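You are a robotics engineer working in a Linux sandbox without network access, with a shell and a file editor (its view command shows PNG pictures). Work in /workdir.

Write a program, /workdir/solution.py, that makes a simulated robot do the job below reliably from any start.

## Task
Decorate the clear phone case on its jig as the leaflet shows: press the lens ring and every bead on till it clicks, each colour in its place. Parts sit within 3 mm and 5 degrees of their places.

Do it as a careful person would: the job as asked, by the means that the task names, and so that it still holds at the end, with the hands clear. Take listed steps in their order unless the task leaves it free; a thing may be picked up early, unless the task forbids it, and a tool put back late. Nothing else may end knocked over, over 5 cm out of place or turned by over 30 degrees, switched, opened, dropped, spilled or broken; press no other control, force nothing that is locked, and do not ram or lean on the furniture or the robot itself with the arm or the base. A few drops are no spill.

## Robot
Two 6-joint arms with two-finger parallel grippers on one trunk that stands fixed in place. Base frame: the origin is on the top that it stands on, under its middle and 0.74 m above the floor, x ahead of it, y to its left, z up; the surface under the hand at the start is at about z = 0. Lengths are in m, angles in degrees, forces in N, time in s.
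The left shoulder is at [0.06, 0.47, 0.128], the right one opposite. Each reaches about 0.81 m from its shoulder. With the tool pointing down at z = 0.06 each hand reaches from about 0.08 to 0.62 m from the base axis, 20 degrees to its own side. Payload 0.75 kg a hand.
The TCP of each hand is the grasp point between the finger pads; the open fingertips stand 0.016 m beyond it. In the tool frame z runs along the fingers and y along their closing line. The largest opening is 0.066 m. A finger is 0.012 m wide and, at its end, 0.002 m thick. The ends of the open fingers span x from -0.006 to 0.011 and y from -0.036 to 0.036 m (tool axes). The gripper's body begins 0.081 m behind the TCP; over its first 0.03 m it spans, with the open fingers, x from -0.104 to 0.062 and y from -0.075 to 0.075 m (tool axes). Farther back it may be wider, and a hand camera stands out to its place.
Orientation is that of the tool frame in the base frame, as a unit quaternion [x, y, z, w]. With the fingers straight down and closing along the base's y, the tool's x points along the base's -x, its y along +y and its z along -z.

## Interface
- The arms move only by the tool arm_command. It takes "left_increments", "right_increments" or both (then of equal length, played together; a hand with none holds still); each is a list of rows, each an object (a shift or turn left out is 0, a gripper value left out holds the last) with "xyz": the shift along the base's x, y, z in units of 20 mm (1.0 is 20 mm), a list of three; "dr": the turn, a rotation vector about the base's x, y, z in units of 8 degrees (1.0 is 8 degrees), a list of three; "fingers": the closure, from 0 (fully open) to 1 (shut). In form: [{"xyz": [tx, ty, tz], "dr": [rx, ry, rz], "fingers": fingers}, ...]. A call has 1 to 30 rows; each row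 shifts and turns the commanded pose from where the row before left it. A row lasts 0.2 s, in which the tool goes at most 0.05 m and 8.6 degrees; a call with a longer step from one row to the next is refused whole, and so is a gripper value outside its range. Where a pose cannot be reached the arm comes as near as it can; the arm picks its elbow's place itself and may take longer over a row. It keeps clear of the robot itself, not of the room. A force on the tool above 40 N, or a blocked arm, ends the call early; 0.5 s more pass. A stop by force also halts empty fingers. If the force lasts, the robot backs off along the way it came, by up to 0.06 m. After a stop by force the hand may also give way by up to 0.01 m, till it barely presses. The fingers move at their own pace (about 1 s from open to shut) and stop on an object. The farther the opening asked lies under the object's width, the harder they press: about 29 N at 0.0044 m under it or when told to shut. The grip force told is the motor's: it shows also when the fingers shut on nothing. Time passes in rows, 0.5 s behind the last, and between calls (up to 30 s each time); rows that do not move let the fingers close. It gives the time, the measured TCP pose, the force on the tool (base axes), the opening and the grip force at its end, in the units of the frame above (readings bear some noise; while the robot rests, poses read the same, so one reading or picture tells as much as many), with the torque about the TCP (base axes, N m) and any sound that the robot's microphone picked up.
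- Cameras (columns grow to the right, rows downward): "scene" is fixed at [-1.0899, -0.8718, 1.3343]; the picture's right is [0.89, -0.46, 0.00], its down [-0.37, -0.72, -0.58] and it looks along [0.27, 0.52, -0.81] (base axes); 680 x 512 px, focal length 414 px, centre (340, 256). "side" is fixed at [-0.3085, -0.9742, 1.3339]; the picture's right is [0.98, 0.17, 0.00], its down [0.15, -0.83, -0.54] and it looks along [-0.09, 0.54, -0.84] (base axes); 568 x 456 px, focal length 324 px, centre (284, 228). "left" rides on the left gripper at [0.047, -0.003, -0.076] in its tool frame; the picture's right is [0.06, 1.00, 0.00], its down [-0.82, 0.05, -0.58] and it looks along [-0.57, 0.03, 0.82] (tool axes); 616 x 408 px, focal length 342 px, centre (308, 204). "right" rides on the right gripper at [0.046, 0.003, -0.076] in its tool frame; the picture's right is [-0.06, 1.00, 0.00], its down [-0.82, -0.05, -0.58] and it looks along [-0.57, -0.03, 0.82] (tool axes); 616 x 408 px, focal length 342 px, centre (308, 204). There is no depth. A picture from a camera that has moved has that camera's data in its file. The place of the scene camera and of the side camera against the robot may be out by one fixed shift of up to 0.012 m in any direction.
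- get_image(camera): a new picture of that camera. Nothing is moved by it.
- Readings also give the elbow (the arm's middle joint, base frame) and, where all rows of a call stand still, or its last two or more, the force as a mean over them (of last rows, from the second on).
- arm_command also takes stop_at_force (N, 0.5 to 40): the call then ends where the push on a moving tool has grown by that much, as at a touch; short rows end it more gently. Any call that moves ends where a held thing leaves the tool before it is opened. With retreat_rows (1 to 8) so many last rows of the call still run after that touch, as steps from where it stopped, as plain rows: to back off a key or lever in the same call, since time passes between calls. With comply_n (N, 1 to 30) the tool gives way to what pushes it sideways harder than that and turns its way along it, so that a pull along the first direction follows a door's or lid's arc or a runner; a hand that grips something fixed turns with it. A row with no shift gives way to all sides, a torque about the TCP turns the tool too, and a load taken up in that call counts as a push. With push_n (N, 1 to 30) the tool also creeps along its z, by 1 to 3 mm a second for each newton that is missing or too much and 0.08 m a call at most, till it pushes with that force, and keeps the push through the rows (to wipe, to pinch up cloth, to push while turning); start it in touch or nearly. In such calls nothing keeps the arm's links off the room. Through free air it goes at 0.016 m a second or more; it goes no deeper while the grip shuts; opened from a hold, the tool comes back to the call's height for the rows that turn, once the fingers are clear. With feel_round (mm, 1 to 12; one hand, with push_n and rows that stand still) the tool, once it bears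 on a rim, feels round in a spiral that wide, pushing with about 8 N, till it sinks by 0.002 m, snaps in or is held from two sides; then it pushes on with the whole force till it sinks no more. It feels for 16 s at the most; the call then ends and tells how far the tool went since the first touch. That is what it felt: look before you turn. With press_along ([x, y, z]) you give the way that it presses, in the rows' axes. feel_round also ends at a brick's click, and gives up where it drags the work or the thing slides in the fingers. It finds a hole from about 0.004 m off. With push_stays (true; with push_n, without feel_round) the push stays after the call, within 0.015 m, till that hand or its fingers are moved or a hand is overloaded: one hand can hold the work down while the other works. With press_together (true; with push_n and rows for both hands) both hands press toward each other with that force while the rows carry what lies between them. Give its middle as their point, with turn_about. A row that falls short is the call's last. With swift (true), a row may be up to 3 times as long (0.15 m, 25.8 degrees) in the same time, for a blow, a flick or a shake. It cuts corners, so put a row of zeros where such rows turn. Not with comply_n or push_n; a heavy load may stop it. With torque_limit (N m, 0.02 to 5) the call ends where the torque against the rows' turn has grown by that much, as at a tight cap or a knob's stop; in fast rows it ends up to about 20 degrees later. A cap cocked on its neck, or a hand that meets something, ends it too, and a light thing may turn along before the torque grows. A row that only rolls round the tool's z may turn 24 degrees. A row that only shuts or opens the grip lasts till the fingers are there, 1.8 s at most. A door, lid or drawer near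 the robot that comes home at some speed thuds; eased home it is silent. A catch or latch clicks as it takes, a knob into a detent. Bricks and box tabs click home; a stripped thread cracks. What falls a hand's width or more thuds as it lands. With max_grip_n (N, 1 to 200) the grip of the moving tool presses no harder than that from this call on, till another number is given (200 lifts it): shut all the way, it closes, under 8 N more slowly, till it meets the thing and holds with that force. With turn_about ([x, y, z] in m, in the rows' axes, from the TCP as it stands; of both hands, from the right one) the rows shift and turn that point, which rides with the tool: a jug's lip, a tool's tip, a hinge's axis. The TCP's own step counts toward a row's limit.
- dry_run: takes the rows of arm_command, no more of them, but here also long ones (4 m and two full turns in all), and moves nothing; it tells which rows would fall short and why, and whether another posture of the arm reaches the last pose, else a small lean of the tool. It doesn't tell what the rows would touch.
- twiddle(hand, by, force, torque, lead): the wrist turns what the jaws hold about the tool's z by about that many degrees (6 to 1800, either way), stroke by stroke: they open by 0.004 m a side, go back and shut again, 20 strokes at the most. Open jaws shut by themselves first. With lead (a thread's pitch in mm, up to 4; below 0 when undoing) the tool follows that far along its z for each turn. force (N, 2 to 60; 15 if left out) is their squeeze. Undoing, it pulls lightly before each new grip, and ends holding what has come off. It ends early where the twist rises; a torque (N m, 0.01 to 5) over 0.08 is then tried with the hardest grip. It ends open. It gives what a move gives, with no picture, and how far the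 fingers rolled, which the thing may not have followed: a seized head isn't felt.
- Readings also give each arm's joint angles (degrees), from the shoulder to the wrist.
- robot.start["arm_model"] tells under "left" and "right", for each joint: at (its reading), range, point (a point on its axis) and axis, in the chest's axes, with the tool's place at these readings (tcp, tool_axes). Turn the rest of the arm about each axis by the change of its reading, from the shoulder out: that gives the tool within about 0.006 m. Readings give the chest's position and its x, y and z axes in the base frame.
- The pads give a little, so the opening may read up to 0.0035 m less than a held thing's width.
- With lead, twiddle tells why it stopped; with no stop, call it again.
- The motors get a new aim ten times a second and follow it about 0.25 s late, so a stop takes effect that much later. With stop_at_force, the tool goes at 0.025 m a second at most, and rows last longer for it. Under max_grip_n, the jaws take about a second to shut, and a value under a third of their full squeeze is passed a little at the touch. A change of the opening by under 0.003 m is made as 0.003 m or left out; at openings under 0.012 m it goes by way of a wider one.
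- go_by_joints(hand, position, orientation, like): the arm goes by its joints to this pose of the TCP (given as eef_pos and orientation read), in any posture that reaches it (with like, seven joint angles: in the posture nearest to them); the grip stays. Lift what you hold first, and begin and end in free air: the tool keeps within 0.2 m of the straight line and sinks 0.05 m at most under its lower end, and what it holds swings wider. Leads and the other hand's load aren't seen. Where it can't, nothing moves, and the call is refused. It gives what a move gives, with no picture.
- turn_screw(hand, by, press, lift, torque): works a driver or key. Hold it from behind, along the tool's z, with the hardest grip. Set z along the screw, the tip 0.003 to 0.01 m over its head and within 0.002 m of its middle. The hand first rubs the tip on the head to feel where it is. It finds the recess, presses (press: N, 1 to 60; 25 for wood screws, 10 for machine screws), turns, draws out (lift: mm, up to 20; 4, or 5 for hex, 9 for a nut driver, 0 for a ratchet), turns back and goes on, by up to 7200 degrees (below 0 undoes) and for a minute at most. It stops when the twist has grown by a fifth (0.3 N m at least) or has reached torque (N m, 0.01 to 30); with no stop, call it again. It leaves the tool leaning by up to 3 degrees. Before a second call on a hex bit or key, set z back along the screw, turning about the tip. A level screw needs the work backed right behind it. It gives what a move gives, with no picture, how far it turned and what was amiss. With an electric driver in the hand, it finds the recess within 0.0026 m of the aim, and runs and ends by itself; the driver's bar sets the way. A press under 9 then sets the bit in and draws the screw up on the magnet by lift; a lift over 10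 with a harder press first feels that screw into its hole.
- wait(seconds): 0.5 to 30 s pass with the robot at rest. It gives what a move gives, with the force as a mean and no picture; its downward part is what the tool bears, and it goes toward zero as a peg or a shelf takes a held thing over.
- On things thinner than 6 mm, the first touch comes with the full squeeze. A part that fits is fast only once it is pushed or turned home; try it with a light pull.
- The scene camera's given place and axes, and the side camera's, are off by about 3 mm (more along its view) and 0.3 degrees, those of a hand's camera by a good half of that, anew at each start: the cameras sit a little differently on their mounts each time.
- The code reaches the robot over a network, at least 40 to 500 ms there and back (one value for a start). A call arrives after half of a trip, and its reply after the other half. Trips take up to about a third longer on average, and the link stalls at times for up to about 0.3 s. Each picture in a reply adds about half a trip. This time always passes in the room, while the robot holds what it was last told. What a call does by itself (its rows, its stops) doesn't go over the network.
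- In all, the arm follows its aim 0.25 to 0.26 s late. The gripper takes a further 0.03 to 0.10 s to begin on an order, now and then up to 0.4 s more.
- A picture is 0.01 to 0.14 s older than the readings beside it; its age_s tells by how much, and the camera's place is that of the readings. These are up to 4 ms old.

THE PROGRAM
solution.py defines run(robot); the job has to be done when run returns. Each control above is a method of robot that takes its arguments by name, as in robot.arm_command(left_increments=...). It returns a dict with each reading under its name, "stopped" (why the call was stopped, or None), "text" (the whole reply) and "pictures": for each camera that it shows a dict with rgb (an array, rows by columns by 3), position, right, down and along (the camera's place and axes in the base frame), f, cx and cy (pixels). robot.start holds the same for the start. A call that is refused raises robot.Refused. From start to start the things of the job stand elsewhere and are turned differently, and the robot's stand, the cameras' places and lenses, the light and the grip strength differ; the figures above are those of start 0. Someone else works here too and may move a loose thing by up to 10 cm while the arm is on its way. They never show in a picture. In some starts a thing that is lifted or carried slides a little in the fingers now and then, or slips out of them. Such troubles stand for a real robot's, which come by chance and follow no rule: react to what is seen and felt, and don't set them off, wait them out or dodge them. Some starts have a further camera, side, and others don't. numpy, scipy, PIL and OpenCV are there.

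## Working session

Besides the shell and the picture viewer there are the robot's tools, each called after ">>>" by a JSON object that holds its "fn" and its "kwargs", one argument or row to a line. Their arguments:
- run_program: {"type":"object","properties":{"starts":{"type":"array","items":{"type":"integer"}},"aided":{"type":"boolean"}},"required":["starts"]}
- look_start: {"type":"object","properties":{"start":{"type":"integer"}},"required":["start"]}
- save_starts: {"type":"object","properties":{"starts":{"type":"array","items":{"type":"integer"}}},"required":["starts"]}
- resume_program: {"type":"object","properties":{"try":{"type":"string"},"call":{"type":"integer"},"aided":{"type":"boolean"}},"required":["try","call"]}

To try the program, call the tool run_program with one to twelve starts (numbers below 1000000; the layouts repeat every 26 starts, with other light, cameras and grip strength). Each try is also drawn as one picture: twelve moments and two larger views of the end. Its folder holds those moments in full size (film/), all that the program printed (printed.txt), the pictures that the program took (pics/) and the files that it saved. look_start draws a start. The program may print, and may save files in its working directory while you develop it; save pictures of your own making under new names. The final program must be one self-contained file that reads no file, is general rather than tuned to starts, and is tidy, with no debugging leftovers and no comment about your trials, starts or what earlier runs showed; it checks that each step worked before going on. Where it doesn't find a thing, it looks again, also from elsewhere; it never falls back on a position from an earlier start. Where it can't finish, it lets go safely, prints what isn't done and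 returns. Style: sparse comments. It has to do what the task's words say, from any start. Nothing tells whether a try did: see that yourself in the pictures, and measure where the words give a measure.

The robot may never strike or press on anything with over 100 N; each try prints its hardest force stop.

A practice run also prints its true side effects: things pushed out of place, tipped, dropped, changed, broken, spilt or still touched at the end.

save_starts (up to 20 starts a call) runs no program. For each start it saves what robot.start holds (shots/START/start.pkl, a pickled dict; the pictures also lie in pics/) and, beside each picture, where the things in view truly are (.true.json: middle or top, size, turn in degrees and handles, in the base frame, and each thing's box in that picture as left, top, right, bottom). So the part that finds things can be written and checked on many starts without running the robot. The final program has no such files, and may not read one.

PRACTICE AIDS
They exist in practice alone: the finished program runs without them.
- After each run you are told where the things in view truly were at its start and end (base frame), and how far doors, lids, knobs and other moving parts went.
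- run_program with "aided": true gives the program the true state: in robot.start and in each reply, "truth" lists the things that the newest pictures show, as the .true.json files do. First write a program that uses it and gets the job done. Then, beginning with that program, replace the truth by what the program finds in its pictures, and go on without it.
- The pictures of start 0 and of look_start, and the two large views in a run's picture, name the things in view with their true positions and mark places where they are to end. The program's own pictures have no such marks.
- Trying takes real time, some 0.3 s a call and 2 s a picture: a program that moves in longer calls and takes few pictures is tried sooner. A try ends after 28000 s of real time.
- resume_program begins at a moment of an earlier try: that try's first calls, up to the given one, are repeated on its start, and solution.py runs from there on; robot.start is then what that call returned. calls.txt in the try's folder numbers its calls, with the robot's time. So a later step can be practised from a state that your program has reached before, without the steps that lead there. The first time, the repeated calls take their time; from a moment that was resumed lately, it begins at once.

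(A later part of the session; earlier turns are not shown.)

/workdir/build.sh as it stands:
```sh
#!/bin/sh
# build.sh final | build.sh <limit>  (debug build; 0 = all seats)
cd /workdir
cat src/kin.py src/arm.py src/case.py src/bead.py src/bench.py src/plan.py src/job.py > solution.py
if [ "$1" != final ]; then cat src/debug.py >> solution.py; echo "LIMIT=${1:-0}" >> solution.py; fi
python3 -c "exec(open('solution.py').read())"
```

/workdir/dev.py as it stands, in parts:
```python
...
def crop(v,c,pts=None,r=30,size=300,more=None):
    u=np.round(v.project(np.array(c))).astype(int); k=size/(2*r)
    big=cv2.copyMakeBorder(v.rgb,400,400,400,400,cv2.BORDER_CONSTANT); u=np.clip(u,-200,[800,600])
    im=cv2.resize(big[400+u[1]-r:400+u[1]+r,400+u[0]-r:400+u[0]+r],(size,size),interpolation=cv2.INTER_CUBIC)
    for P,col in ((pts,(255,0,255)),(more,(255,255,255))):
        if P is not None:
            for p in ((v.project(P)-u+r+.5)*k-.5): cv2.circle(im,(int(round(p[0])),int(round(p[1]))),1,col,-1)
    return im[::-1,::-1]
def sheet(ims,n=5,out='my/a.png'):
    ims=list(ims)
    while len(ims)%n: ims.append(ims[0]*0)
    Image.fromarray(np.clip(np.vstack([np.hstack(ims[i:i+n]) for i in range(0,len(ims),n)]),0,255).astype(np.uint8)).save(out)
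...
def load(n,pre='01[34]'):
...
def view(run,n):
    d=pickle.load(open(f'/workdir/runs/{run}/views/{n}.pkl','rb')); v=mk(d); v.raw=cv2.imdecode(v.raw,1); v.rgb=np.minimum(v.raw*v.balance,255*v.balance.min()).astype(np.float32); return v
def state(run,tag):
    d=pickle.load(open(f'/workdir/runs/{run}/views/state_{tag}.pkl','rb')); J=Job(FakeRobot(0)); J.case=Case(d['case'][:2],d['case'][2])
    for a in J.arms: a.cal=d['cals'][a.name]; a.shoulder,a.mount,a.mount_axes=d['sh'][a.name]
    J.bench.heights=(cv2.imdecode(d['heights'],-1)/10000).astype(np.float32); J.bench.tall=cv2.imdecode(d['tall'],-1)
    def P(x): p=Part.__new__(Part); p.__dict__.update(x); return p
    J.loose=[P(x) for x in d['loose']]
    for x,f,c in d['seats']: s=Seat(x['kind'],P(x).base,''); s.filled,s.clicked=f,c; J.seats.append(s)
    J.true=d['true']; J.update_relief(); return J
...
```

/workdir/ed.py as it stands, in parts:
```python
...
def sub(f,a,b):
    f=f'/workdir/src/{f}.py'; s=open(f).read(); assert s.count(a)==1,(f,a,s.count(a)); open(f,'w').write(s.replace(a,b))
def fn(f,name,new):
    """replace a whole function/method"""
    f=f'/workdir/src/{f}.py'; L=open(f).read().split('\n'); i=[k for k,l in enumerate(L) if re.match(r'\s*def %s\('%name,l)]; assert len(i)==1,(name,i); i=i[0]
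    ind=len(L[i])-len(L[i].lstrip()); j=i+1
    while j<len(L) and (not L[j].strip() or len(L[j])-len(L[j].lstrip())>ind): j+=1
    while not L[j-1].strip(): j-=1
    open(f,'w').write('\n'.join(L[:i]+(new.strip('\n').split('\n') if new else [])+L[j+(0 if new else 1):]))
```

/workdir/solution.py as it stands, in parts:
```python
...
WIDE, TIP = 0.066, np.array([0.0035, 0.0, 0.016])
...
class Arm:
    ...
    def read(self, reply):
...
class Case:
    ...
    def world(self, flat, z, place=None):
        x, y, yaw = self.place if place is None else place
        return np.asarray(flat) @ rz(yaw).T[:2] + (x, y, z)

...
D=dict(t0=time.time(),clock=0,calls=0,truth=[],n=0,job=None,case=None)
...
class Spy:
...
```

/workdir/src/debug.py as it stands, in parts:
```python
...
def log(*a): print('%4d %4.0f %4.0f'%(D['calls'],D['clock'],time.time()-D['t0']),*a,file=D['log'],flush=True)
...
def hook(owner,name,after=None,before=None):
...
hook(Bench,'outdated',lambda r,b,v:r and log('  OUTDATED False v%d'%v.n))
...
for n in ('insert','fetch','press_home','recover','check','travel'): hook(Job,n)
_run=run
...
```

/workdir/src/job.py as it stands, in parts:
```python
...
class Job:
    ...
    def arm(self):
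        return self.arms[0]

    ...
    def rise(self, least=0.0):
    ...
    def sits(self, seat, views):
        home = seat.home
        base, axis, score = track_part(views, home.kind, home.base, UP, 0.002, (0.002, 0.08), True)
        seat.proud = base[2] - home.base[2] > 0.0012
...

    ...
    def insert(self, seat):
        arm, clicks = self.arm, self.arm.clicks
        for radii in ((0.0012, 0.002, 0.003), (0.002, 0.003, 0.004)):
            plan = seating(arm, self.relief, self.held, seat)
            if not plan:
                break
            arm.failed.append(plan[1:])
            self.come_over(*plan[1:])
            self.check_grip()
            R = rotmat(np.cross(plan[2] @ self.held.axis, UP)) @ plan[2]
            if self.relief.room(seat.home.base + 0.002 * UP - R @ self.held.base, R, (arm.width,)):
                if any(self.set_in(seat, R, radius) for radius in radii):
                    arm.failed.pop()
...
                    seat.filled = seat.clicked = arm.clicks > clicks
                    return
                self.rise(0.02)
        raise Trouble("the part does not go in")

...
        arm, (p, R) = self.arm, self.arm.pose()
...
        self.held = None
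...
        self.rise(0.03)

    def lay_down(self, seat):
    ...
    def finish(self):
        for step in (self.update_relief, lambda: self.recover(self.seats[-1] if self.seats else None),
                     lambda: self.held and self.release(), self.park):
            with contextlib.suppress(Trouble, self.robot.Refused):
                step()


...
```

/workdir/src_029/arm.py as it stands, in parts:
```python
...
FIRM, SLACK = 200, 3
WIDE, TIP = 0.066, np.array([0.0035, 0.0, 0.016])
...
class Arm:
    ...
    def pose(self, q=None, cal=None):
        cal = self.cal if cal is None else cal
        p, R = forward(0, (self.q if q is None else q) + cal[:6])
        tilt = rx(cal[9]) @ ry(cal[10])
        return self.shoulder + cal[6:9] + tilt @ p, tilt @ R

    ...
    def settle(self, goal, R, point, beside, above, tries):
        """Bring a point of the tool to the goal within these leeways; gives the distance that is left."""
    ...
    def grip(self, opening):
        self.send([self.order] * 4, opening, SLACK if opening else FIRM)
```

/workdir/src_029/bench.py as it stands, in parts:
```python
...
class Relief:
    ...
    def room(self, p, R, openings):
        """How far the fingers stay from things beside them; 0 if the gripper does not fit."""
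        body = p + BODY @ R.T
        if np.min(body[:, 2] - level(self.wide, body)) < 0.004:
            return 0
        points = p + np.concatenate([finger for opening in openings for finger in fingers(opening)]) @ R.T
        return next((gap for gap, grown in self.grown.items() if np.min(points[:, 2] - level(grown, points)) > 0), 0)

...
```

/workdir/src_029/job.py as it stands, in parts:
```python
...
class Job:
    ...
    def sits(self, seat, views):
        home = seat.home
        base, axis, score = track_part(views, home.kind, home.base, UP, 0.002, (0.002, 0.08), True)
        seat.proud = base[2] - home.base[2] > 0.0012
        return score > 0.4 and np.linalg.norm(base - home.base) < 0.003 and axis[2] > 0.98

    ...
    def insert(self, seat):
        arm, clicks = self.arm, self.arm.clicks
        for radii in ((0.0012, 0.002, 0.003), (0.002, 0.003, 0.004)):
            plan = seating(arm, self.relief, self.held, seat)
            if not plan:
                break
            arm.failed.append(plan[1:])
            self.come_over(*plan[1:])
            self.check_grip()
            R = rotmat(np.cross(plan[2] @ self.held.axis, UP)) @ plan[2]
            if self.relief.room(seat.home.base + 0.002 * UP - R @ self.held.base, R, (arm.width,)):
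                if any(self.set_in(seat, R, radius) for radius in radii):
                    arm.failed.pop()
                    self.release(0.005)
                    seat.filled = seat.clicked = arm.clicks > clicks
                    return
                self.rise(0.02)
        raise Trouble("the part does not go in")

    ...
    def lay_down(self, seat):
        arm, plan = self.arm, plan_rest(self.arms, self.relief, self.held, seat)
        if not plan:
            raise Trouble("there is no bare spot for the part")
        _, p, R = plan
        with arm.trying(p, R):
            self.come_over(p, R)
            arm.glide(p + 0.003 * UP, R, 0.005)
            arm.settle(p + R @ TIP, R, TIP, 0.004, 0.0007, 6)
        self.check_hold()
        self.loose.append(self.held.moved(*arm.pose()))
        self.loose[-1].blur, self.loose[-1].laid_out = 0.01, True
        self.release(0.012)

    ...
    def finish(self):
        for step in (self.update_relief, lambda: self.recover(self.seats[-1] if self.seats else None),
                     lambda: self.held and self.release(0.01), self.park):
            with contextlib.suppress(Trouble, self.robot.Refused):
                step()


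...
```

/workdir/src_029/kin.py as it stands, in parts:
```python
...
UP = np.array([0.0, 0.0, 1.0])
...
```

```bash
cd /workdir && cat > e.py <<'E'
from ed import *
fn('job','release','''    def release(self):
        """Let go, and keep the fingers centred on the part as they leave it."""
        arm, (p, R) = self.arm, self.arm.pose()
        openings = arm.width + np.array([0.013, 0.01, 0.008, 0.006])
        arm.grip(next((width for width in openings if self.relief.room(p + 0.003 * UP, R, (width,))), openings[-1]))
        self.held = None
        for height in (0.001, 0.006):
            arm.settle(p + R @ TIP + height * UP, R, TIP, 0.001, 0.003, 3)
        self.rise(0.03)
''')
sub('job','self.release(0.005)','self.release()')
sub('job','self.release(0.012)','self.release()')
sub('job','self.release(0.01),','self.release(),')
sub('job','''        return score > 0.4 and np.linalg.norm(base - home.base) < 0.003 and axis[2] > 0.98''','''        return score > 0.4 and np.linalg.norm((base - home.base) / (0.003, 0.003, 0.0048)) < 1 and axis[2] > 0.98''')
sub('debug',"for n in ('insert'","hook(Job,'release',before=lambda J:log('   release'))\nfor n in ('insert'")
E
python3 e.py && ./build.sh 0
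cat src/kin.py src/case.py; sed -n 30,175p src/bead.py
```

```text
import contextlib
import functools
import itertools
import re

import cv2
import numpy as np
from scipy.optimize import least_squares
from scipy.sparse.csgraph import dijkstra
from scipy.spatial.transform import Rotation

DEG = np.pi / 180
UP = np.array([0.0, 0.0, 1.0])
UPPER, FORE, HAND = np.array([0.05955, 0.0, 0.3]), 0.3, 0.19974
FLANGE = np.array([[0.0, 0, 1], [0, 1, 0], [-1, 0, 0]])


def rx(a):
    c, s = np.cos(a), np.sin(a)
    return np.array([[1, 0, 0], [0, c, -s], [0, s, c]])


def ry(a):
    c, s = np.cos(a), np.sin(a)
    return np.array([[c, 0, s], [0, 1, 0], [-s, 0, c]])


def rz(a):
    c, s = np.cos(a), np.sin(a)
    return np.array([[c, -s, 0], [s, c, 0], [0, 0, 1]])


def rotvec(R):
    return Rotation.from_matrix(R).as_rotvec()


def rotmat(w):
    return cv2.Rodrigues(np.asarray(w, float))[0]


def unit(v):
    return np.asarray(v, float) / np.linalg.norm(v)


def wrap(a):
    return (a + np.pi) % (2 * np.pi) - np.pi


def attitude(heading, tilt):
    """Tool axes with the camera facing `heading`; a positive tilt swings the fingers that way."""
    return rz(heading) @ ry(-tilt) @ np.diag([-1.0, 1, -1])


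def forward(shoulder, q):
    A = rz(q[0]) @ ry(q[1])
    B = A @ ry(q[2] - np.pi / 2)
    R = B @ rx(q[3]) @ ry(q[4]) @ rx(q[5]) @ FLANGE
    return shoulder + A @ UPPER + FORE * B[:, 0] + HAND * R[:, 2], R


def inverse(shoulder, p, R):
    w = p - HAND * R[:, 2] - shoulder
    r, upper = np.hypot(w[0], w[1]), np.linalg.norm(UPPER)
    c = (w @ w - upper ** 2 - FORE ** 2) / (2 * upper * FORE)
    if abs(c) > 1:
        return None
    bend, crook = np.arccos(c), np.arctan2(UPPER[0], UPPER[2])
    q0 = np.arctan2(w[1], w[0])
    q1 = np.arctan2(r, w[2]) - np.arctan2(FORE * np.sin(bend), upper + FORE * c) - crook
    q2 = bend + crook
    W = (rz(q0) @ ry(q1 + q2 - np.pi / 2)).T @ R @ FLANGE.T
    return np.array([q0, q1, q2, np.arctan2(W[1, 0], -W[2, 0]), np.arccos(np.clip(W[0, 0], -1, 1)),
                     np.arctan2(W[0, 1], W[0, 2])])


def jacobian(q):
    A = rz(q[0]) @ ry(q[1])
    B = A @ ry(q[2] - np.pi / 2)
    p, R = forward(0, q)
    shoulder, elbow = np.zeros(3), A @ UPPER
    wrist = elbow + FORE * B[:, 0]
    axes = np.array([UP, A[:, 1], A[:, 1], B[:, 0], (B @ rx(q[3]))[:, 1], R[:, 2]])
    pivots = np.array([shoulder, shoulder, elbow, wrist, wrist, wrist])
    return np.vstack([np.cross(axes, p - pivots).T, axes.T])


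WOOD, SHEET, JIG, PLATE = 0.008, 0.014, 0.02, 0.036
CASE_HALF = (0.078, 0.0395)
ROW, COLUMN = 0.0235, 0.025
# The holes in the case's own frame, from the lens end on.
HOLES = np.array([(0.03 + 1.1 * ROW, -COLUMN)] + [
    (0.03 - ROW * k / 2, y) for k in range(9) for y in ((0,) if k % 2 else (COLUMN, -COLUMN))])
LENS, LENS_FLOOR = (0.0575, 0.0195), 0.031
# The jig, its clamps and the case as boxes: middle, half size, top.
JIG_PARTS = [((0, 0), (0.095, 0.06), JIG), ((0, 0), (0.088, 0.012), 0.03), ((0, 0), (0.012, 0.049), 0.03),
             ((0, 0), CASE_HALF, LENS_FLOOR), ((-0.0172, 0), (0.0567, 0.0355), PLATE),
             ((0, -0.0207), (0.07, 0.0147), PLATE)]


def dark_spots(rgb):
    grey = cv2.GaussianBlur(rgb[..., 1].astype(np.float32), (0, 0), 0.6)
    paper = cv2.morphologyEx(grey, cv2.MORPH_CLOSE, np.ones((33, 33), np.uint8))
    _, labels, stats, _ = cv2.connectedComponentsWithStats(((grey < 0.75 * paper) & (paper > 70)).astype(np.uint8))
    spots = []
    for i, (x, y, w, h, area) in enumerate(stats):
        if not (10 < area < 700 and area > 0.58 * w * h and min(x, y) > 3
                and x + w < rgb.shape[1] - 3 and y + h < rgb.shape[0] - 3):
            continue
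        window = np.s_[y - 3:y + h + 3, x - 3:x + w + 3]
        patch, near = grey[window], cv2.dilate((labels[window] == i).astype(np.uint8), np.ones((5, 5))) > 0
        rim, core = np.median(patch[~near]), np.percentile(patch[labels[window] == i], 60)
        if patch[~near].min() < 0.78 * rim or core > 0.8 * rim:
            continue
        m = cv2.moments(np.clip((rim - patch) / (rim - core) * 2 - 0.4, 0, 1) * near)
        spots.append((x - 3 + m["m10"] / m["m00"], y - 3 + m["m01"] / m["m00"]))
    return np.reshape(spots, (-1, 2))


def match_lattice(points, tolerance=0.006):
    """Placings of the hole pattern on these level points as (count, centre, yaw, pairs), the best first."""
    z, model = points[:, 0] + 1j * points[:, 1], HOLES[:, 0] + 1j * HOLES[:, 1]
    found = {}
    for i, j in np.argwhere(np.abs(np.abs(z[:, None] - z) / (2 * ROW) - 1) < 0.15):
        turn = (z[j] - z[i]) / (2 * ROW)
        for origin in z[i] - turn * model:
            gaps = np.abs(z[:, None] - origin - turn * model)
            pairs = tuple((k, gaps[:, k].argmin()) for k in np.flatnonzero(gaps.min(axis=0) < tolerance))
            found[pairs] = (len(pairs), np.array([origin.real, origin.imag]), np.angle(turn), np.array(pairs))
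    return sorted(found.values(), key=lambda m: -m[0])


def sole_match(matches, least):
    """The best placing, if it has so many holes and no other placing is as good."""
    if matches and matches[0][0] >= least:
        count, centre, yaw, _ = matches[0]
        if not any(m[0] == count and np.linalg.norm(m[1] - centre) + abs(wrap(m[2] - yaw)) / 30 > 0.012 for m in matches):
            return matches[0]
    return None


class Case:
    def __init__(self, centre, yaw):
        self.place = np.r_[centre, yaw]

    def world(self, flat, z, place=None):
        x, y, yaw = self.place if place is None else place
        return np.asarray(flat) @ rz(yaw).T[:2] + (x, y, z)

    def outside(self, point):
        """How far the point lies beyond the case's outline."""
        return np.max(np.abs((point - self.world((0, 0), 0)) @ rz(self.place[2]))[:2] - CASE_HALF)

    def draw(self, grid, centre, half, value):
        corners = self.world(np.add(centre, np.multiply(half, [(1, 1), (1, -1), (-1, -1), (-1, 1)])), 0)
        cv2.fillConvexPoly(grid, cells(corners), value)

    def sight(self, view):
        """The holes in a view whose place may be off by more than a row, as (view, holes, pixels)."""
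        spots = dark_spots(view.rgb)
        matches = [m for m in match_lattice(view.ground(spots, PLATE))
                   if np.linalg.norm(m[1] - self.place[:2]) < 0.09 and abs(wrap(m[2] - self.place[2])) < 0.35]
        if not sole_match(matches, 8):
            return None
        pairs = matches[0][3]
        _, good = cv2.findHomography(HOLES[pairs[:, 0]] * 1000, spots[pairs[:, 1]], cv2.RANSAC, 1.0)
        if good is None or good.sum() < 8:
            return None
        pairs = pairs[good.ravel() > 0]
        return view, HOLES[pairs[:, 0]], spots[pairs[:, 1]]

    def calibrate(self, arm, sightings, loose):
        """Fit the arm's true kinematics, and the case's place if that is still loose, to the holes seen."""
        spread = np.r_[SPREAD, np.array([0.1, 0.1, 0.5]) * loose]

        def misses(x):
            for view, holes, pixels in sightings:
                eye, axes = arm.camera(view.q, x * spread)
                local = (self.world(holes, PLATE, self.place + (x * spread)[-3:]) - eye) @ axes
                yield (view.f * local[:, :2] / local[:, 2:] + view.centre - pixels).ravel()

        x = least_squares(lambda x: np.concatenate([0.6 * x, *misses(x)]), np.r_[arm.cal / SPREAD, 0, 0, 0],
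                          loss="soft_l1", f_scale=1.2, max_nfev=30).x
        errors = [np.sqrt(np.mean(miss ** 2)) for miss in misses(x)]
        arm.cal, self.place = (x * spread)[:-3], self.place + (x * spread)[-3:]
        return errors
    return values.reshape(pixels.shape[:-1] + image.shape[2:]).astype(float)


def colour_masks(view):
    h, s, v = cv2.split(cv2.cvtColor(cv2.GaussianBlur(view.rgb, (0, 0), 0.7), cv2.COLOR_RGB2HSV))
    return {colour: ((np.abs((h - hue + 180) % 360 - 180) < width) & (s > least) & (s * v > 55)).astype(np.uint8)
            for colour, (hue, width, least, _) in COLOURS.items()}


def colour_blobs(view):
    """Round patches of the beads' colours as (colour, pixel, radius, area of the whole patch)."""
    blobs = []
    for colour, mask in colour_masks(view).items():
        mask = cv2.morphologyEx(mask, cv2.MORPH_CLOSE, disc(3))
        for contour in cv2.findContours(mask, cv2.RETR_EXTERNAL, cv2.CHAIN_APPROX_SIMPLE)[0]:
            x, y, w, h = cv2.boundingRect(contour)
            if min(w, h) < 5:
                continue
            patch = cv2.drawContours(np.zeros((h + 2, w + 2), np.uint8), [contour], 0, 1, -1, offset=(1 - x, 1 - y))
            depth = cv2.distanceTransform(patch, cv2.DIST_L2, cv2.DIST_MASK_PRECISE)
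            first = depth.max()
            area = cv2.morphologyEx(patch, cv2.MORPH_OPEN, disc(min(int(first), 20) | 1)).sum()
            for _ in range(3):
                _, radius, _, peak = cv2.minMaxLoc(depth)
                if radius < max(2.2, 0.7 * first):
                    break
                around = cv2.circle(np.zeros_like(patch), peak, int(1.6 * radius), 1, -1)
                m = cv2.moments(np.maximum(depth - 0.6 * radius, 0) * around)
                blobs.append((colour, np.array([x - 1 + m["m10"] / m["m00"], y - 1 + m["m01"] / m["m00"]]), radius, area))
                depth[around > 0] = 0
    return blobs


def read_pattern(view):
    """The colour for each hole, if the view shows the leaflet's picture of the finished case."""
    blobs = [b for b in colour_blobs(view) if b[3] < 9 * b[2] ** 2]
    if len(blobs) < len(HOLES):
        return None
    pixels, model = np.array([b[1] for b in blobs]), np.c_[HOLES * 1000, np.ones(len(HOLES))]
    for i, pixel in enumerate(pixels):
        around = np.argsort(np.linalg.norm(pixels - pixel, axis=1))[1:7]
        for j, k in itertools.permutations(around, 2):
            affine = np.linalg.solve(model[[6, 3, 4]], pixels[[i, j, k]])
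            pitch = np.sqrt(max(-np.linalg.det(affine[:2]), 0)) * ROW * 1000
            guess = model @ affine
            for least in (7, 11, len(HOLES)):
                gaps = np.linalg.norm(guess[:, None] - pixels, axis=2)
                found, nearest = gaps.min(axis=1) < 0.3 * pitch, gaps.argmin(axis=1)
                H = cv2.findHomography(model[found, :2], pixels[nearest[found]])[0] if found.sum() >= least else None
                if H is None:
                    break
                guess = cv2.perspectiveTransform(model[None, :, :2], H)[0]
            else:
                if np.linalg.norm(guess - pixels[nearest], axis=1).max() < 0.12 * pitch:
                    return [blobs[n][0] for n in nearest]
    return None


def bead_outline(view, base, axis, sunk=False):
    """Points of the bead that lie on its outline in this view, and the outward normals in the picture."""
    hulls, points, normals = [], [], []
    for profile in PROFILES:
        solid = lathe(profile, base, axis)
        flat = view.project(solid).astype(np.float32)
        order = cv2.convexHull(flat, returnPoints=False)[:, 0]
        order = np.r_[order, order[0]]
        hulls.append((solid[order], flat[order]))
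    for (solid, flat), (_, other), n in zip(hulls, hulls[::-1], (48, 36)):
        steps = np.diff(flat, axis=0)
        run = np.r_[0, np.cumsum(np.linalg.norm(steps, axis=1))]
        place = np.interp((np.arange(n) + 0.5) * run[-1] / n, run, np.arange(len(run)))
        i = place.astype(int)
        rim = solid[i] + (solid[i + 1] - solid[i]) * (place - i)[:, None]
        free = [cv2.pointPolygonTest(other, tuple(p), True) < -1 for p in view.project(rim).tolist()]
        points.append(rim[free])
        normals.append((steps[i, ::-1] * (1, -1) / np.diff(run)[i, None])[free])
    return np.concatenate(points[:2 - sunk]), np.concatenate(normals[:2 - sunk])


def strongest_edge(strength, offsets):
    """Per row of edge strengths: the offset of the peak and its height."""
    k = np.argmax((strength * (1 - 0.4 * (offsets / offsets[-1]) ** 2))[:, 1:-1], axis=1) + 1
    a, b, c = (strength[np.arange(len(k)), k + j] for j in (-1, 0, 1))
    return offsets[k] + np.clip(0.5 * (c - a) / np.maximum(2 * b - a - c, 1e-6), -1, 1) * (offsets[1] - offsets[0]), b


def bead_edges(view, base, axis, reach, colour, sunk):
    points, normals = bead_outline(view, base, axis, sunk)
    pixel = (base - view.eye) @ view.axes[:, 2] / view.f
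    offsets = np.linspace(-1, 1, 25) * (reach / pixel + 1.5)
    line = view.project(points)[:, None] + normals[:, None] * offsets[:, None]
    inner, outer = (sample(view.rgb, line + d * normals[:, None]) @ COLOURS[colour][3] for d in (-0.8, 0.8))
    shift, strength = strongest_edge((inner - outer) * np.clip(inner / 20 + 1, 0, 1), offsets)
    return points, normals, shift, np.clip(strength / 15 - 1, 0, 1) * (inner.max(axis=1) > 25)


def track(views, edges, base, axis, reaches, spread=(0.01, 1.0)):
    """Move a round part until its edges lie on those in the views; `spread` is the trust in the first guess."""
    base0, axis0 = base, axis
    hold = np.linalg.inv(spread[0] * np.eye(3) if np.ndim(spread[0]) < 2 else spread[0])
    for reach in reaches:
        rows = [np.c_[hold, np.zeros((3, 3))], np.c_[np.zeros((3, 3)), np.eye(3) / spread[1]]]
        wants, weights = [hold @ (base0 - base), np.cross(axis, axis0) / spread[1]], [np.ones(6)]
        for view in views:
            points, normals, shift, weight = edges(view, base, axis, reach)
            local = (points - view.eye) @ view.axes
            way = np.c_[normals, -np.sum(normals * local[:, :2], axis=1) / local[:, 2]] @ view.axes.T
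            rows.append(np.c_[way, np.cross(points - base, way)] * view.f / local[:, 2:] / 1.5)
            wants.append(shift / 1.5)
            weights.append(weight)
        A, b, weight = np.concatenate(rows), np.concatenate(wants), np.concatenate(weights)
        step = np.zeros(6)
        for scale in (reach / 0.001, reach / 0.002, 0.4):
            w = weight / (1 + ((b - A @ step) / max(scale, 0.4)) ** 2)
            w[:6] = 1
            step = np.linalg.solve(A.T @ (A * w[:, None]), A.T @ (b * w))
        base, axis = base + step[:3], rotmat(step[3:]) @ axis
    return base, axis, float(np.mean(w[6:]))


def track_part(views, kind, base, axis, reach=0.003, spread=(0.005, 0.4), sunk=False):
    edges = ring_edges if kind == "ring" else lambda *guess: bead_edges(*guess, kind, sunk)
    return track(views, edges, base, axis, np.repeat(np.linspace(reach, 0.001, 3), 2), spread)


def fit_bead(colour, views, centre):
    """The best pose of a bead near this place, lying in any way or standing in a hole."""
    axes = [rz(yaw * DEG) @ ry(tilt * DEG) @ UP for tilt, n in ((90, 12), (55, 4), (135, 6))
            for yaw in range(0, 360, 360 // n)]
    fits = [track_part(views, colour, centre - 0.006 * a, a) for a in axes]
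    fits = [track_part(views, colour, base, axis, 0.0015) for base, axis, _ in
            sorted((fit for fit in fits if abs(fit[1][2]) < 0.93), key=lambda fit: -fit[2])[:3]]
    fits += [track_part(views, colour, centre - dz * UP, UP, 0.003, (0.005, 0.01), True) for dz in (0.004, 0.009)]
    return max(fits, key=lambda fit: fit[2])


def ring_edges(view, base, axis, reach):
    """Where the grey band of the ring's top face runs."""
    inner, points, outer = np.split(lathe([(RING_HEIGHT, r) for r in np.linspace(*RING, 3)], base, axis, 48), 3)
    middle = view.project(points)
    normals = (np.roll(middle, -1, axis=0) - np.roll(middle, 1, axis=0))[:, ::-1] * (1, -1)
    normals /= np.linalg.norm(normals, axis=1, keepdims=True)
    half = np.abs(np.sum((view.project(outer) - view.project(inner)) * normals, axis=1))[:, None] / 2
    offsets = np.linspace(-1, 1, 31) * (reach * view.f / np.linalg.norm(base - view.eye) + 1.5)
    a, b, c, d = (np.log(sample(view.rgb, middle[:, None] + normals[:, None] * (offsets + step)[..., None]) + 20)
                  for step in (-half - 1, 1 - half, half - 1, half + 1))
```

```bash
cd /workdir && cat > src/inject.py <<'E'

import inspect as _i
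_ac=Spy.arm_command; RNG=np.random.default_rng(int(time.time()*1000)%100000)
def ac(s,**k):
    J=D['job']; rows=k[list(k)[0]]; fr=[f.function for f in _i.stack()[:14]]
    if J and J.held and 'travel' in fr and 'rise' not in fr and len(rows)>5 and D.get('drops',0)<1+(J.held.kind=='ring'):
        i=RNG.integers(len(rows)//2,len(rows)-2); D['drops']=D.get('drops',0)+1
        rows[i-2]['fingers']=float(1-(J.arm.width+.008)/WIDE); rows[min(i+2,len(rows)-1)]['fingers']=1.0
        log('   ! INJECT drop',J.held.kind,i,len(rows))
    return _ac(s,**k)
Spy.arm_command=ac
hook(Job,'fill',before=lambda J,s,*a:D.update(drops=0))
E
./build.sh 5 && cat src/inject.py >> solution.py
```

```text
(no output)
```

>>> {"fn": "run_program", "kwargs": {
  "starts": [4,5,7,3,10,13],
  "aided": true
}}

```text
start 4: the program ran to its end; ended at 643 s after 333 calls; force stops 0; side effects: none; picture: runs/032_start4/film.png
truly, at the start (base frame, m): lens ring middle [0.436, -0.347, 0.01], turned -71.0 degrees; yellow bead middle [0.424, -0.258, 0.015], turned -90.0 degrees; green bead middle [0.352, -0.4, 0.007], turned -13.0 degrees; blue bead middle [0.382, -0.195, 0.007], turned -130.0 degrees; green bead middle [0.352, 0.189, 0.007], turned -89.0 degrees; red bead middle [0.382, 0.015, 0.015], turned 162.0 degrees; green bead middle [0.311, -0.049, 0.007], turned 1.0 degrees; yellow bead middle [0.303, 0.169, 0.007], turned -68.0 degrees; red bead middle [0.478, 0.092, 0.007], turned -146.0 degrees; green bead middle [0.444, 0.005, 0.007], turned 180.0 degrees; left bead board middle [0.328, 0.055, 0.007], turned -90.0 degrees; bead phone case middle [0.328, -0.12, 0.029], turned -90.0 degrees; case jig middle [0.328, -0.12, 0.015], turned -90.0 degrees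; right bead board middle [0.328, -0.295, 0.007], turned -90.0 degrees; bead case leaflet middle [0.591, -0.124, 0.133], turned -90.0 degrees; lens board middle [0.098, 0.035, -0.136], turned -90.0 degrees
truly, at the end (base frame, m): lens ring middle [0.386, -0.101, 0.036], turned 96.0 degrees; purple bead middle [0.384, -0.145, 0.041], turned -8.0 degrees; yellow bead middle [0.358, -0.095, 0.041], turned 45.0 degrees; green bead middle [0.358, -0.145, 0.041], turned 14.0 degrees; red bead middle [0.36, 0.259, 0.007], turned -47.0 degrees; green bead middle [0.182, -0.22, 0.007], turned -112.0 degrees; green bead middle [0.352, 0.189, 0.007], turned -89.0 degrees; red bead middle [0.347, -0.12, 0.041], turned -15.0 degrees; yellow bead middle [0.303, 0.169, 0.007], turned -68.0 degrees; red bead middle [0.478, 0.092, 0.007], turned -146.0 degrees; green bead middle [0.444, 0.005, 0.007], turned 180.0 degrees; denim shorts middle [0.297, 0.464, 0.033], its own corners (two of the hem, then the upper outer ends) [[0.287, 0.418, 0.001], [0.417, 0.427, 0.001], [0.415, 0.532, 0.006], [0.267, 0.557, 0.002]], the middle of its top edge [0.373, 0.484, 0.001], 18% lying open; right bead board middle [0.328, -0.295, 0.007], turned -90.0 degrees; yellow backdrop cloth middle [0.332, -0.757, 0.027], its own corners [[0.269, -0.653, 0.001], [0.334, -0.714, 0.001], [0.394, -0.811, 0.029], [0.372, -0.704, 0.017]], 18% lying open; cloth tray middle [0.138, -0.57, -0.125], turned -90.0 degrees; bead phone case middle [0.328, -0.12, 0.029], turned -90.0 degrees
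the lens ring: the part has slipped out of the fingers
the lens ring: the part has slipped out of the fingers
purple bead 1 from the lens end: the part has slipped out of the fingers
yellow bead 2 from the lens end: the part has slipped out of the fingers
green bead 3 from the lens end: the part has slipped out of the fingers
red bead 4 from the lens end: the part has slipped out of the fingers
The ring and all beads have clicked into their places.

start 5: the program ran to its end; ended at 1504 s after 725 calls; force stops 0; side effects: none; picture: runs/032_start5/film.png
truly, at the start (base frame, m): lens ring middle [0.4, -0.145, 0.013], turned -90.0 degrees; green bead middle [0.398, -0.191, 0.015], turned 25.0 degrees; green bead middle [0.274, -0.045, 0.007], turned -121.0 degrees; green bead middle [0.433, 0.123, 0.007], turned -87.0 degrees; red bead middle [0.406, 0.102, 0.007], turned 25.0 degrees; green bead middle [0.366, 0.289, 0.007], turned 3.0 degrees; yellow bead middle [0.376, -0.097, 0.016], turned 85.0 degrees; yellow bead middle [0.413, 0.158, 0.015], turned -41.0 degrees; red bead middle [0.424, 0.195, 0.015], turned 125.0 degrees; green bead middle [0.388, 0.222, 0.015], turned -148.0 degrees; right bead board middle [0.328, -0.145, 0.007], turned -90.0 degrees; bead phone case middle [0.328, 0.03, 0.029], turned -90.0 degrees; case jig middle [0.328, 0.03, 0.015], turned -90.0 degrees; left bead board middle [0.34, 0.198, 0.007], turned -85.0 degrees; bead case leaflet middle [0.564, 0.102, 0.133], turned -91.0 degrees
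truly, at the end (base frame, m): purple bead middle [0.384, 0.005, 0.041], turned 5.0 degrees; yellow bead middle [0.387, -0.018, 0.025], turned 91.0 degrees; red bead middle [0.346, 0.03, 0.041], turned -44.0 degrees; green bead middle [0.358, 0.005, 0.041], turned 59.0 degrees; red bead middle [0.273, 0.097, 0.007], turned 97.0 degrees; yellow bead middle [0.358, 0.055, 0.041], turned -149.0 degrees; green bead middle [0.388, 0.222, 0.015], turned -148.0 degrees; denim shorts middle [0.297, 0.614, 0.033], its own corners (two of the hem, then the upper outer ends) [[0.287, 0.568, 0.001], [0.417, 0.577, 0.001], [0.415, 0.682, 0.006], [0.267, 0.707, 0.002]], the middle of its top edge [0.373, 0.634, 0.001], 18% lying open; yellow backdrop cloth middle [0.332, -0.608, 0.027], its own corners [[0.269, -0.503, 0.001], [0.334, -0.564, 0.001], [0.393, -0.661, 0.029], [0.371, -0.554, 0.017]], 18% lying open; left bead board middle [0.34, 0.198, 0.007], turned -85.0 degrees; cloth tray middle [0.138, -0.42, -0.125], turned -90.0 degrees; right bead board middle [0.33, -0.142, 0.007], turned -90.0 degrees
the lens ring: the part has slipped out of the fingers
the lens ring: the part has slipped out of the fingers
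the lens ring: no such part is to be seen
the lens ring: the part is not where it was seen
the lens ring: the part is not where it was seen
the lens ring: the part is not where it was seen
the lens ring: the part is not where it was seen
the lens ring: the part is not where it was seen
the lens ring: the part is not where it was seen
the lens ring: the part is not where it was seen
purple bead 1 from the lens end: the part has slipped out of the fingers
yellow bead 2 from the lens end: the part has slipped out of the fingers
green bead 3 from the lens end: the part has slipped out of the fingers
red bead 4 from the lens end: the part has slipped out of the fingers
the lens ring: the part is not where it was seen
the lens ring: the part is not where it was seen
the lens ring: the part is not where it was seen
the lens ring: the part is not where it was seen
the lens ring: the part is not where it was seen
the lens ring: the part is not where it was seen
the lens ring: the part is not where it was seen
the lens ring: the part is not where it was seen
the lens ring: the part is not where it was seen
the lens ring: the part is not where it was seen
the lens ring: the part is not where it was seen
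the lens ring: the part is not where it was seen
the lens ring: the part is not where it was seen
the lens ring: the part is not where it was seen
the lens ring: the part is not where it was seen
the lens ring: the part is not where it was seen
the lens ring: the part is not where it was seen
the lens ring: the part is not where it was seen
the lens ring: the part is not where it was seen
the lens ring: the part is not where it was seen
Not done: the lens ring

start 7: the program ran to its end; ended at 1059 s after 587 calls; force stops 0; side effects: none; picture: runs/032_start7/film.png
truly, at the start (base frame, m): lens ring middle [0.431, -0.206, 0.012], turned 61.0 degrees; green bead middle [0.373, -0.349, 0.007], turned 134.0 degrees; green bead middle [0.387, 0.132, 0.015], turned -48.0 degrees; red bead middle [0.341, 0.049, 0.008], turned 0.0 degrees; green bead middle [0.352, 0.201, 0.019], turned -90.0 degrees; yellow bead middle [0.305, -0.147, 0.019], turned -90.0 degrees; red bead middle [0.421, 0.111, 0.015], turned 79.0 degrees; green bead middle [0.402, 0.17, 0.015], turned 29.0 degrees; bead phone case middle [0.328, -0.02, 0.029], turned -90.0 degrees; left bead board middle [0.33, 0.153, 0.007], turned -90.0 degrees; case jig middle [0.328, -0.02, 0.015], turned -90.0 degrees; right bead board middle [0.328, -0.195, 0.007], turned -90.0 degrees; bead case leaflet middle [0.591, 0.07, 0.133], turned -86.0 degrees
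truly, at the end (base frame, m): lens ring middle [0.434, -0.119, 0.009], turned -42.0 degrees; purple bead middle [0.384, -0.045, 0.041], turned -76.0 degrees; yellow bead middle [0.358, 0.005, 0.041], turned -104.0 degrees; green bead middle [0.358, -0.045, 0.041], turned 61.0 degrees; red bead middle [0.347, -0.02, 0.041], turned 33.0 degrees; green bead middle [0.176, -0.11, 0.007], turned -20.0 degrees; yellow bead middle [0.235, 0.146, 0.015], turned -99.0 degrees; blue bead middle [0.202, -0.103, 0.007], turned 151.0 degrees; green bead middle [0.387, 0.132, 0.015], turned -48.0 degrees; yellow bead middle [0.357, -0.092, 0.007], turned 13.0 degrees; denim shorts middle [0.297, 0.564, 0.033], its own corners (two of the hem, then the upper outer ends) [[0.287, 0.518, 0.001], [0.417, 0.527, 0.001], [0.415, 0.632, 0.006], [0.267, 0.657, 0.002]], the middle of its top edge [0.373, 0.584, 0.001], 18% lying open; yellow backdrop cloth middle [0.332, -0.657, 0.027], its own corners [[0.269, -0.553, 0.001], [0.334, -0.614, 0.001], [0.393, -0.711, 0.029], [0.372, -0.604, 0.017]], 18% lying open; right bead board middle [0.327, -0.196, 0.007], turned -90.0 degrees; cloth tray middle [0.138, -0.47, -0.125], turned -90.0 degrees; left bead board middle [0.33, 0.153, 0.007], turned -90.0 degrees
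the lens ring: the part has slipped out of the fingers
the lens ring: the part is not where it was seen
the lens ring: the part is not where it was seen
the lens ring: the part is not where it was seen
the lens ring: the part is not where it was seen
the lens ring: the part is not where it was seen
the lens ring: the part is not where it was seen
the lens ring: the part is not where it was seen
the lens ring: the part is not where it was seen
the lens ring: the part is not where it was seen
purple bead 1 from the lens end: the part has slipped out of the fingers
purple bead 1 from the lens end: the part has moved
yellow bead 2 from the lens end: the part has slipped out of the fingers
green bead 3 from the lens end: the part has slipped out of the fingers
red bead 4 from the lens end: the part has slipped out of the fingers
the lens ring: the part is not where it was seen
the lens ring: the part is not where it was seen
the lens ring: the part is not where it was seen
the lens ring: the part is not where it was seen
the lens ring: the part is not where it was seen
the lens ring: the part is not where it was seen
the lens ring: the part is not where it was seen
the lens ring: the part is not where it was seen
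the lens ring: the part is not where it was seen
the lens ring: the part is not where it was seen
the lens ring: the part is not where it was seen
the lens ring: the part is not where it was seen
the lens ring: the part is not where it was seen
the lens ring: the part is not where it was seen
the lens ring: the part is not where it was seen
the lens ring: the part is not where it was seen
the lens ring: the part is not where it was seen
the lens ring: the part is not where it was seen
the lens ring: the part is not where it was seen
the lens ring: the part is not where it was seen
Not done: the lens ring

start 3: the program ran to its end; ended at 734 s after 385 calls; force stops 0; side effects: none; picture: runs/032_start3/film.png
truly, at the start (base frame, m): lens ring middle [0.417, -0.204, 0.013], turned -97.0 degrees; purple bead middle [0.432, -0.276, 0.015], turned -169.0 degrees; green bead middle [0.422, -0.316, 0.007], turned -10.0 degrees; blue bead middle [0.431, -0.143, 0.015], turned -168.0 degrees; red bead middle [0.388, 0.059, 0.007], turned 100.0 degrees; green bead middle [0.427, 0.164, 0.015], turned -109.0 degrees; yellow bead middle [0.362, -0.099, 0.007], turned 58.0 degrees; yellow bead middle [0.407, 0.116, 0.015], turned 55.0 degrees; red bead middle [0.421, 0.223, 0.015], turned -83.0 degrees; left bead board middle [0.328, 0.155, 0.007], turned -90.0 degrees; right bead board middle [0.346, -0.195, 0.007], turned -97.0 degrees; bead phone case middle [0.328, -0.02, 0.029], turned -90.0 degrees; case jig middle [0.328, -0.02, 0.015], turned -90.0 degrees; bead case leaflet middle [0.579, 0.009, 0.133], turned -87.0 degrees
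truly, at the end (base frame, m): lens ring middle [0.386, 0.0, 0.036], turned -95.0 degrees; green bead middle [0.358, -0.045, 0.041], turned 180.0 degrees; green bead middle [0.325, -0.088, 0.007], turned 82.0 degrees; yellow bead middle [0.26, 0.203, 0.019], turned -90.0 degrees; blue bead middle [0.43, -0.143, 0.015], turned -168.0 degrees; green bead middle [0.305, 0.155, 0.019], turned -90.0 degrees; red bead middle [0.388, 0.059, 0.007], turned 100.0 degrees; green bead middle [0.427, 0.164, 0.015], turned -109.0 degrees; yellow bead middle [0.358, 0.005, 0.041], turned -177.0 degrees; yellow bead middle [0.407, 0.116, 0.015], turned 55.0 degrees; red bead middle [0.347, -0.02, 0.041], turned 104.0 degrees; green bead middle [0.276, 0.239, 0.007], turned -47.0 degrees; denim shorts middle [0.297, 0.564, 0.033], its own corners (two of the hem, then the upper outer ends) [[0.287, 0.518, 0.001], [0.417, 0.527, 0.001], [0.415, 0.632, 0.006], [0.267, 0.657, 0.002]], the middle of its top edge [0.373, 0.584, 0.001], 18% lying open; yellow backdrop cloth middle [0.332, -0.658, 0.027], its own corners [[0.269, -0.553, 0.001], [0.334, -0.614, 0.001], [0.393, -0.711, 0.029], [0.371, -0.604, 0.017]], 18% lying open; right bead board middle [0.346, -0.195, 0.007], turned -97.0 degrees; left bead board middle [0.328, 0.155, 0.007], turned -90.0 degrees
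the lens ring: the part has slipped out of the fingers
the lens ring: the part has slipped out of the fingers
the lens ring: the part is not where it was seen
the lens ring: the part is not where it was seen
purple bead 1 from the lens end: the part has slipped out of the fingers
purple bead 1 from the lens end: the part has moved
yellow bead 2 from the lens end: the part has slipped out of the fingers
green bead 3 from the lens end: the part has slipped out of the fingers
red bead 4 from the lens end: the part is not where it was seen
red bead 4 from the lens end: the part has slipped out of the fingers
The ring and all beads have clicked into their places.

start 10: the program ran to its end; ended at 656 s after 343 calls; force stops 0; side effects: none; picture: runs/032_start10/film.png
truly, at the start (base frame, m): lens ring middle [0.436, -0.252, 0.01], turned -142.0 degrees; purple bead middle [0.378, -0.216, 0.015], turned 34.0 degrees; green bead middle [0.389, -0.32, 0.015], turned 151.0 degrees; green bead middle [0.389, -0.256, 0.015], turned -101.0 degrees; yellow bead middle [0.287, 0.005, 0.007], turned -132.0 degrees; blue bead middle [0.435, -0.162, 0.007], turned -177.0 degrees; green bead middle [0.41, 0.094, 0.015], turned -18.0 degrees; red bead middle [0.414, 0.14, 0.015], turned 87.0 degrees; green bead middle [0.394, 0.179, 0.015], turned 99.0 degrees; yellow bead middle [0.26, -0.153, 0.009], turned -150.0 degrees; yellow bead middle [0.328, 0.021, 0.007], turned -43.0 degrees; red bead middle [0.305, 0.153, 0.019], turned -90.0 degrees; green bead middle [0.308, 0.213, 0.007], turned -179.0 degrees; right bead board middle [0.328, -0.245, 0.007], turned -90.0 degrees; left bead board middle [0.328, 0.105, 0.007], turned -90.0 degrees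; bead phone case middle [0.328, -0.07, 0.029], turned -90.0 degrees
truly, at the end (base frame, m): lens ring middle [0.385, -0.05, 0.036], turned 119.0 degrees; purple bead middle [0.384, -0.095, 0.041], turned -108.0 degrees; yellow bead middle [0.336, -0.146, 0.007], turned -173.0 degrees; green bead middle [0.301, -0.12, 0.025], turned 174.0 degrees; green bead middle [0.358, -0.095, 0.041], turned 24.0 degrees; yellow bead middle [0.358, -0.045, 0.041], turned 61.0 degrees; red bead middle [0.346, -0.07, 0.041], turned 45.0 degrees; denim shorts middle [0.297, 0.514, 0.033], its own corners (two of the hem, then the upper outer ends) [[0.287, 0.468, 0.001], [0.417, 0.477, 0.001], [0.416, 0.582, 0.006], [0.267, 0.607, 0.002]], the middle of its top edge [0.373, 0.534, 0.001], 18% lying open; yellow backdrop cloth middle [0.332, -0.708, 0.027], its own corners [[0.269, -0.603, 0.001], [0.334, -0.664, 0.001], [0.393, -0.761, 0.029], [0.371, -0.654, 0.017]], 18% lying open; right bead board middle [0.329, -0.245, 0.007], turned -90.0 degrees; cloth tray middle [0.138, -0.52, -0.125], turned -90.0 degrees
the lens ring: the part has slipped out of the fingers
the lens ring: the part has slipped out of the fingers
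purple bead 1 from the lens end: the part has slipped out of the fingers
yellow bead 2 from the lens end: the part has slipped out of the fingers
green bead 3 from the lens end: the part has slipped out of the fingers
red bead 4 from the lens end: the part has slipped out of the fingers
The ring and all beads have clicked into their places.

start 13: the program ran to its end; ended at 1104 s after 623 calls; force stops 0; side effects: none; picture: runs/032_start13/film.png
truly, at the start (base frame, m): lens ring middle [0.426, -0.171, 0.013], turned -38.0 degrees; purple bead middle [0.23, -0.163, 0.015], turned -135.0 degrees; yellow bead middle [0.382, -0.125, 0.015], turned -84.0 degrees; green bead middle [0.38, -0.307, 0.007], turned 39.0 degrees; green bead middle [0.438, -0.234, 0.007], turned -41.0 degrees; blue bead middle [0.27, -0.089, 0.007], turned 115.0 degrees; green bead middle [0.382, 0.163, 0.015], turned -41.0 degrees; red bead middle [0.403, 0.115, 0.015], turned -163.0 degrees; green bead middle [0.436, 0.161, 0.007], turned -179.0 degrees; yellow bead middle [0.221, -0.11, 0.007], turned -32.0 degrees; yellow bead middle [0.413, 0.195, 0.015], turned 64.0 degrees; green bead middle [0.438, 0.118, 0.007], turned -18.0 degrees; bead phone case middle [0.328, -0.02, 0.029], turned -90.0 degrees; right bead board middle [0.328, -0.195, 0.007], turned -90.0 degrees; left bead board middle [0.328, 0.155, 0.007], turned -90.0 degrees; case jig middle [0.328, -0.02, 0.015], turned -90.0 degrees
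truly, at the end (base frame, m): lens ring middle [0.432, -0.061, 0.015], turned 50.0 degrees; purple bead middle [0.384, -0.045, 0.041], turned -167.0 degrees; yellow bead middle [0.358, 0.005, 0.041], turned -155.0 degrees; green bead middle [0.395, -0.091, 0.007], turned 164.0 degrees; red bead middle [0.131, -0.083, 0.007], turned 120.0 degrees; green bead middle [0.358, -0.045, 0.041], turned 61.0 degrees; blue bead middle [0.27, -0.089, 0.007], turned 115.0 degrees; yellow bead middle [0.191, 0.192, 0.007], turned -67.0 degrees; green bead middle [0.382, 0.163, 0.015], turned -41.0 degrees; red bead middle [0.403, 0.115, 0.015], turned -163.0 degrees; green bead middle [0.436, 0.161, 0.007], turned -179.0 degrees; yellow bead middle [0.365, -0.41, 0.007], turned 89.0 degrees; yellow bead middle [0.413, 0.195, 0.015], turned 64.0 degrees; red bead middle [0.347, -0.02, 0.041], turned 70.0 degrees; green bead middle [0.438, 0.118, 0.007], turned -18.0 degrees; denim shorts middle [0.297, 0.564, 0.033], its own corners (two of the hem, then the upper outer ends) [[0.287, 0.518, 0.001], [0.417, 0.527, 0.001], [0.415, 0.632, 0.006], [0.267, 0.657, 0.002]], the middle of its top edge [0.373, 0.584, 0.001], 18% lying open
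the lens ring: the part has slipped out of the fingers
the lens ring: the part has slipped out of the fingers
the lens ring: the part is not where it was seen
the lens ring: the part is not where it was seen
the lens ring: the part is not where it was seen
the lens ring: the part is not where it was seen
the lens ring: the part is not where it was seen
the lens ring: the part is not where it was seen
the lens ring: the part is not where it was seen
the lens ring: the part is not where it was seen
purple bead 1 from the lens end: the part has slipped out of the fingers
yellow bead 2 from the lens end: the part has slipped out of the fingers
green bead 3 from the lens end: the part has slipped out of the fingers
red bead 4 from the lens end: the part has slipped out of the fingers
the lens ring: the part is not where it was seen
the lens ring: the part is not where it was seen
the lens ring: the part is not where it was seen
the lens ring: the part is not where it was seen
the lens ring: the part is not where it was seen
the lens ring: the part is not where it was seen
the lens ring: the part is not where it was seen
the lens ring: the part is not where it was seen
the lens ring: the part is not where it was seen
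the lens ring: the part is not where it was seen
the lens ring: the part is not where it was seen
the lens ring: the part is not where it was seen
the lens ring: the part is not where it was seen
the lens ring: the part is not where it was seen
the lens ring: the part is not where it was seen
the lens ring: the part is not where it was seen
the lens ring: the part is not where it was seen
the lens ring: the part is not where it was seen
the lens ring: the part is not where it was seen
the lens ring: the part is not where it was seen
Not done: the lens ring
```

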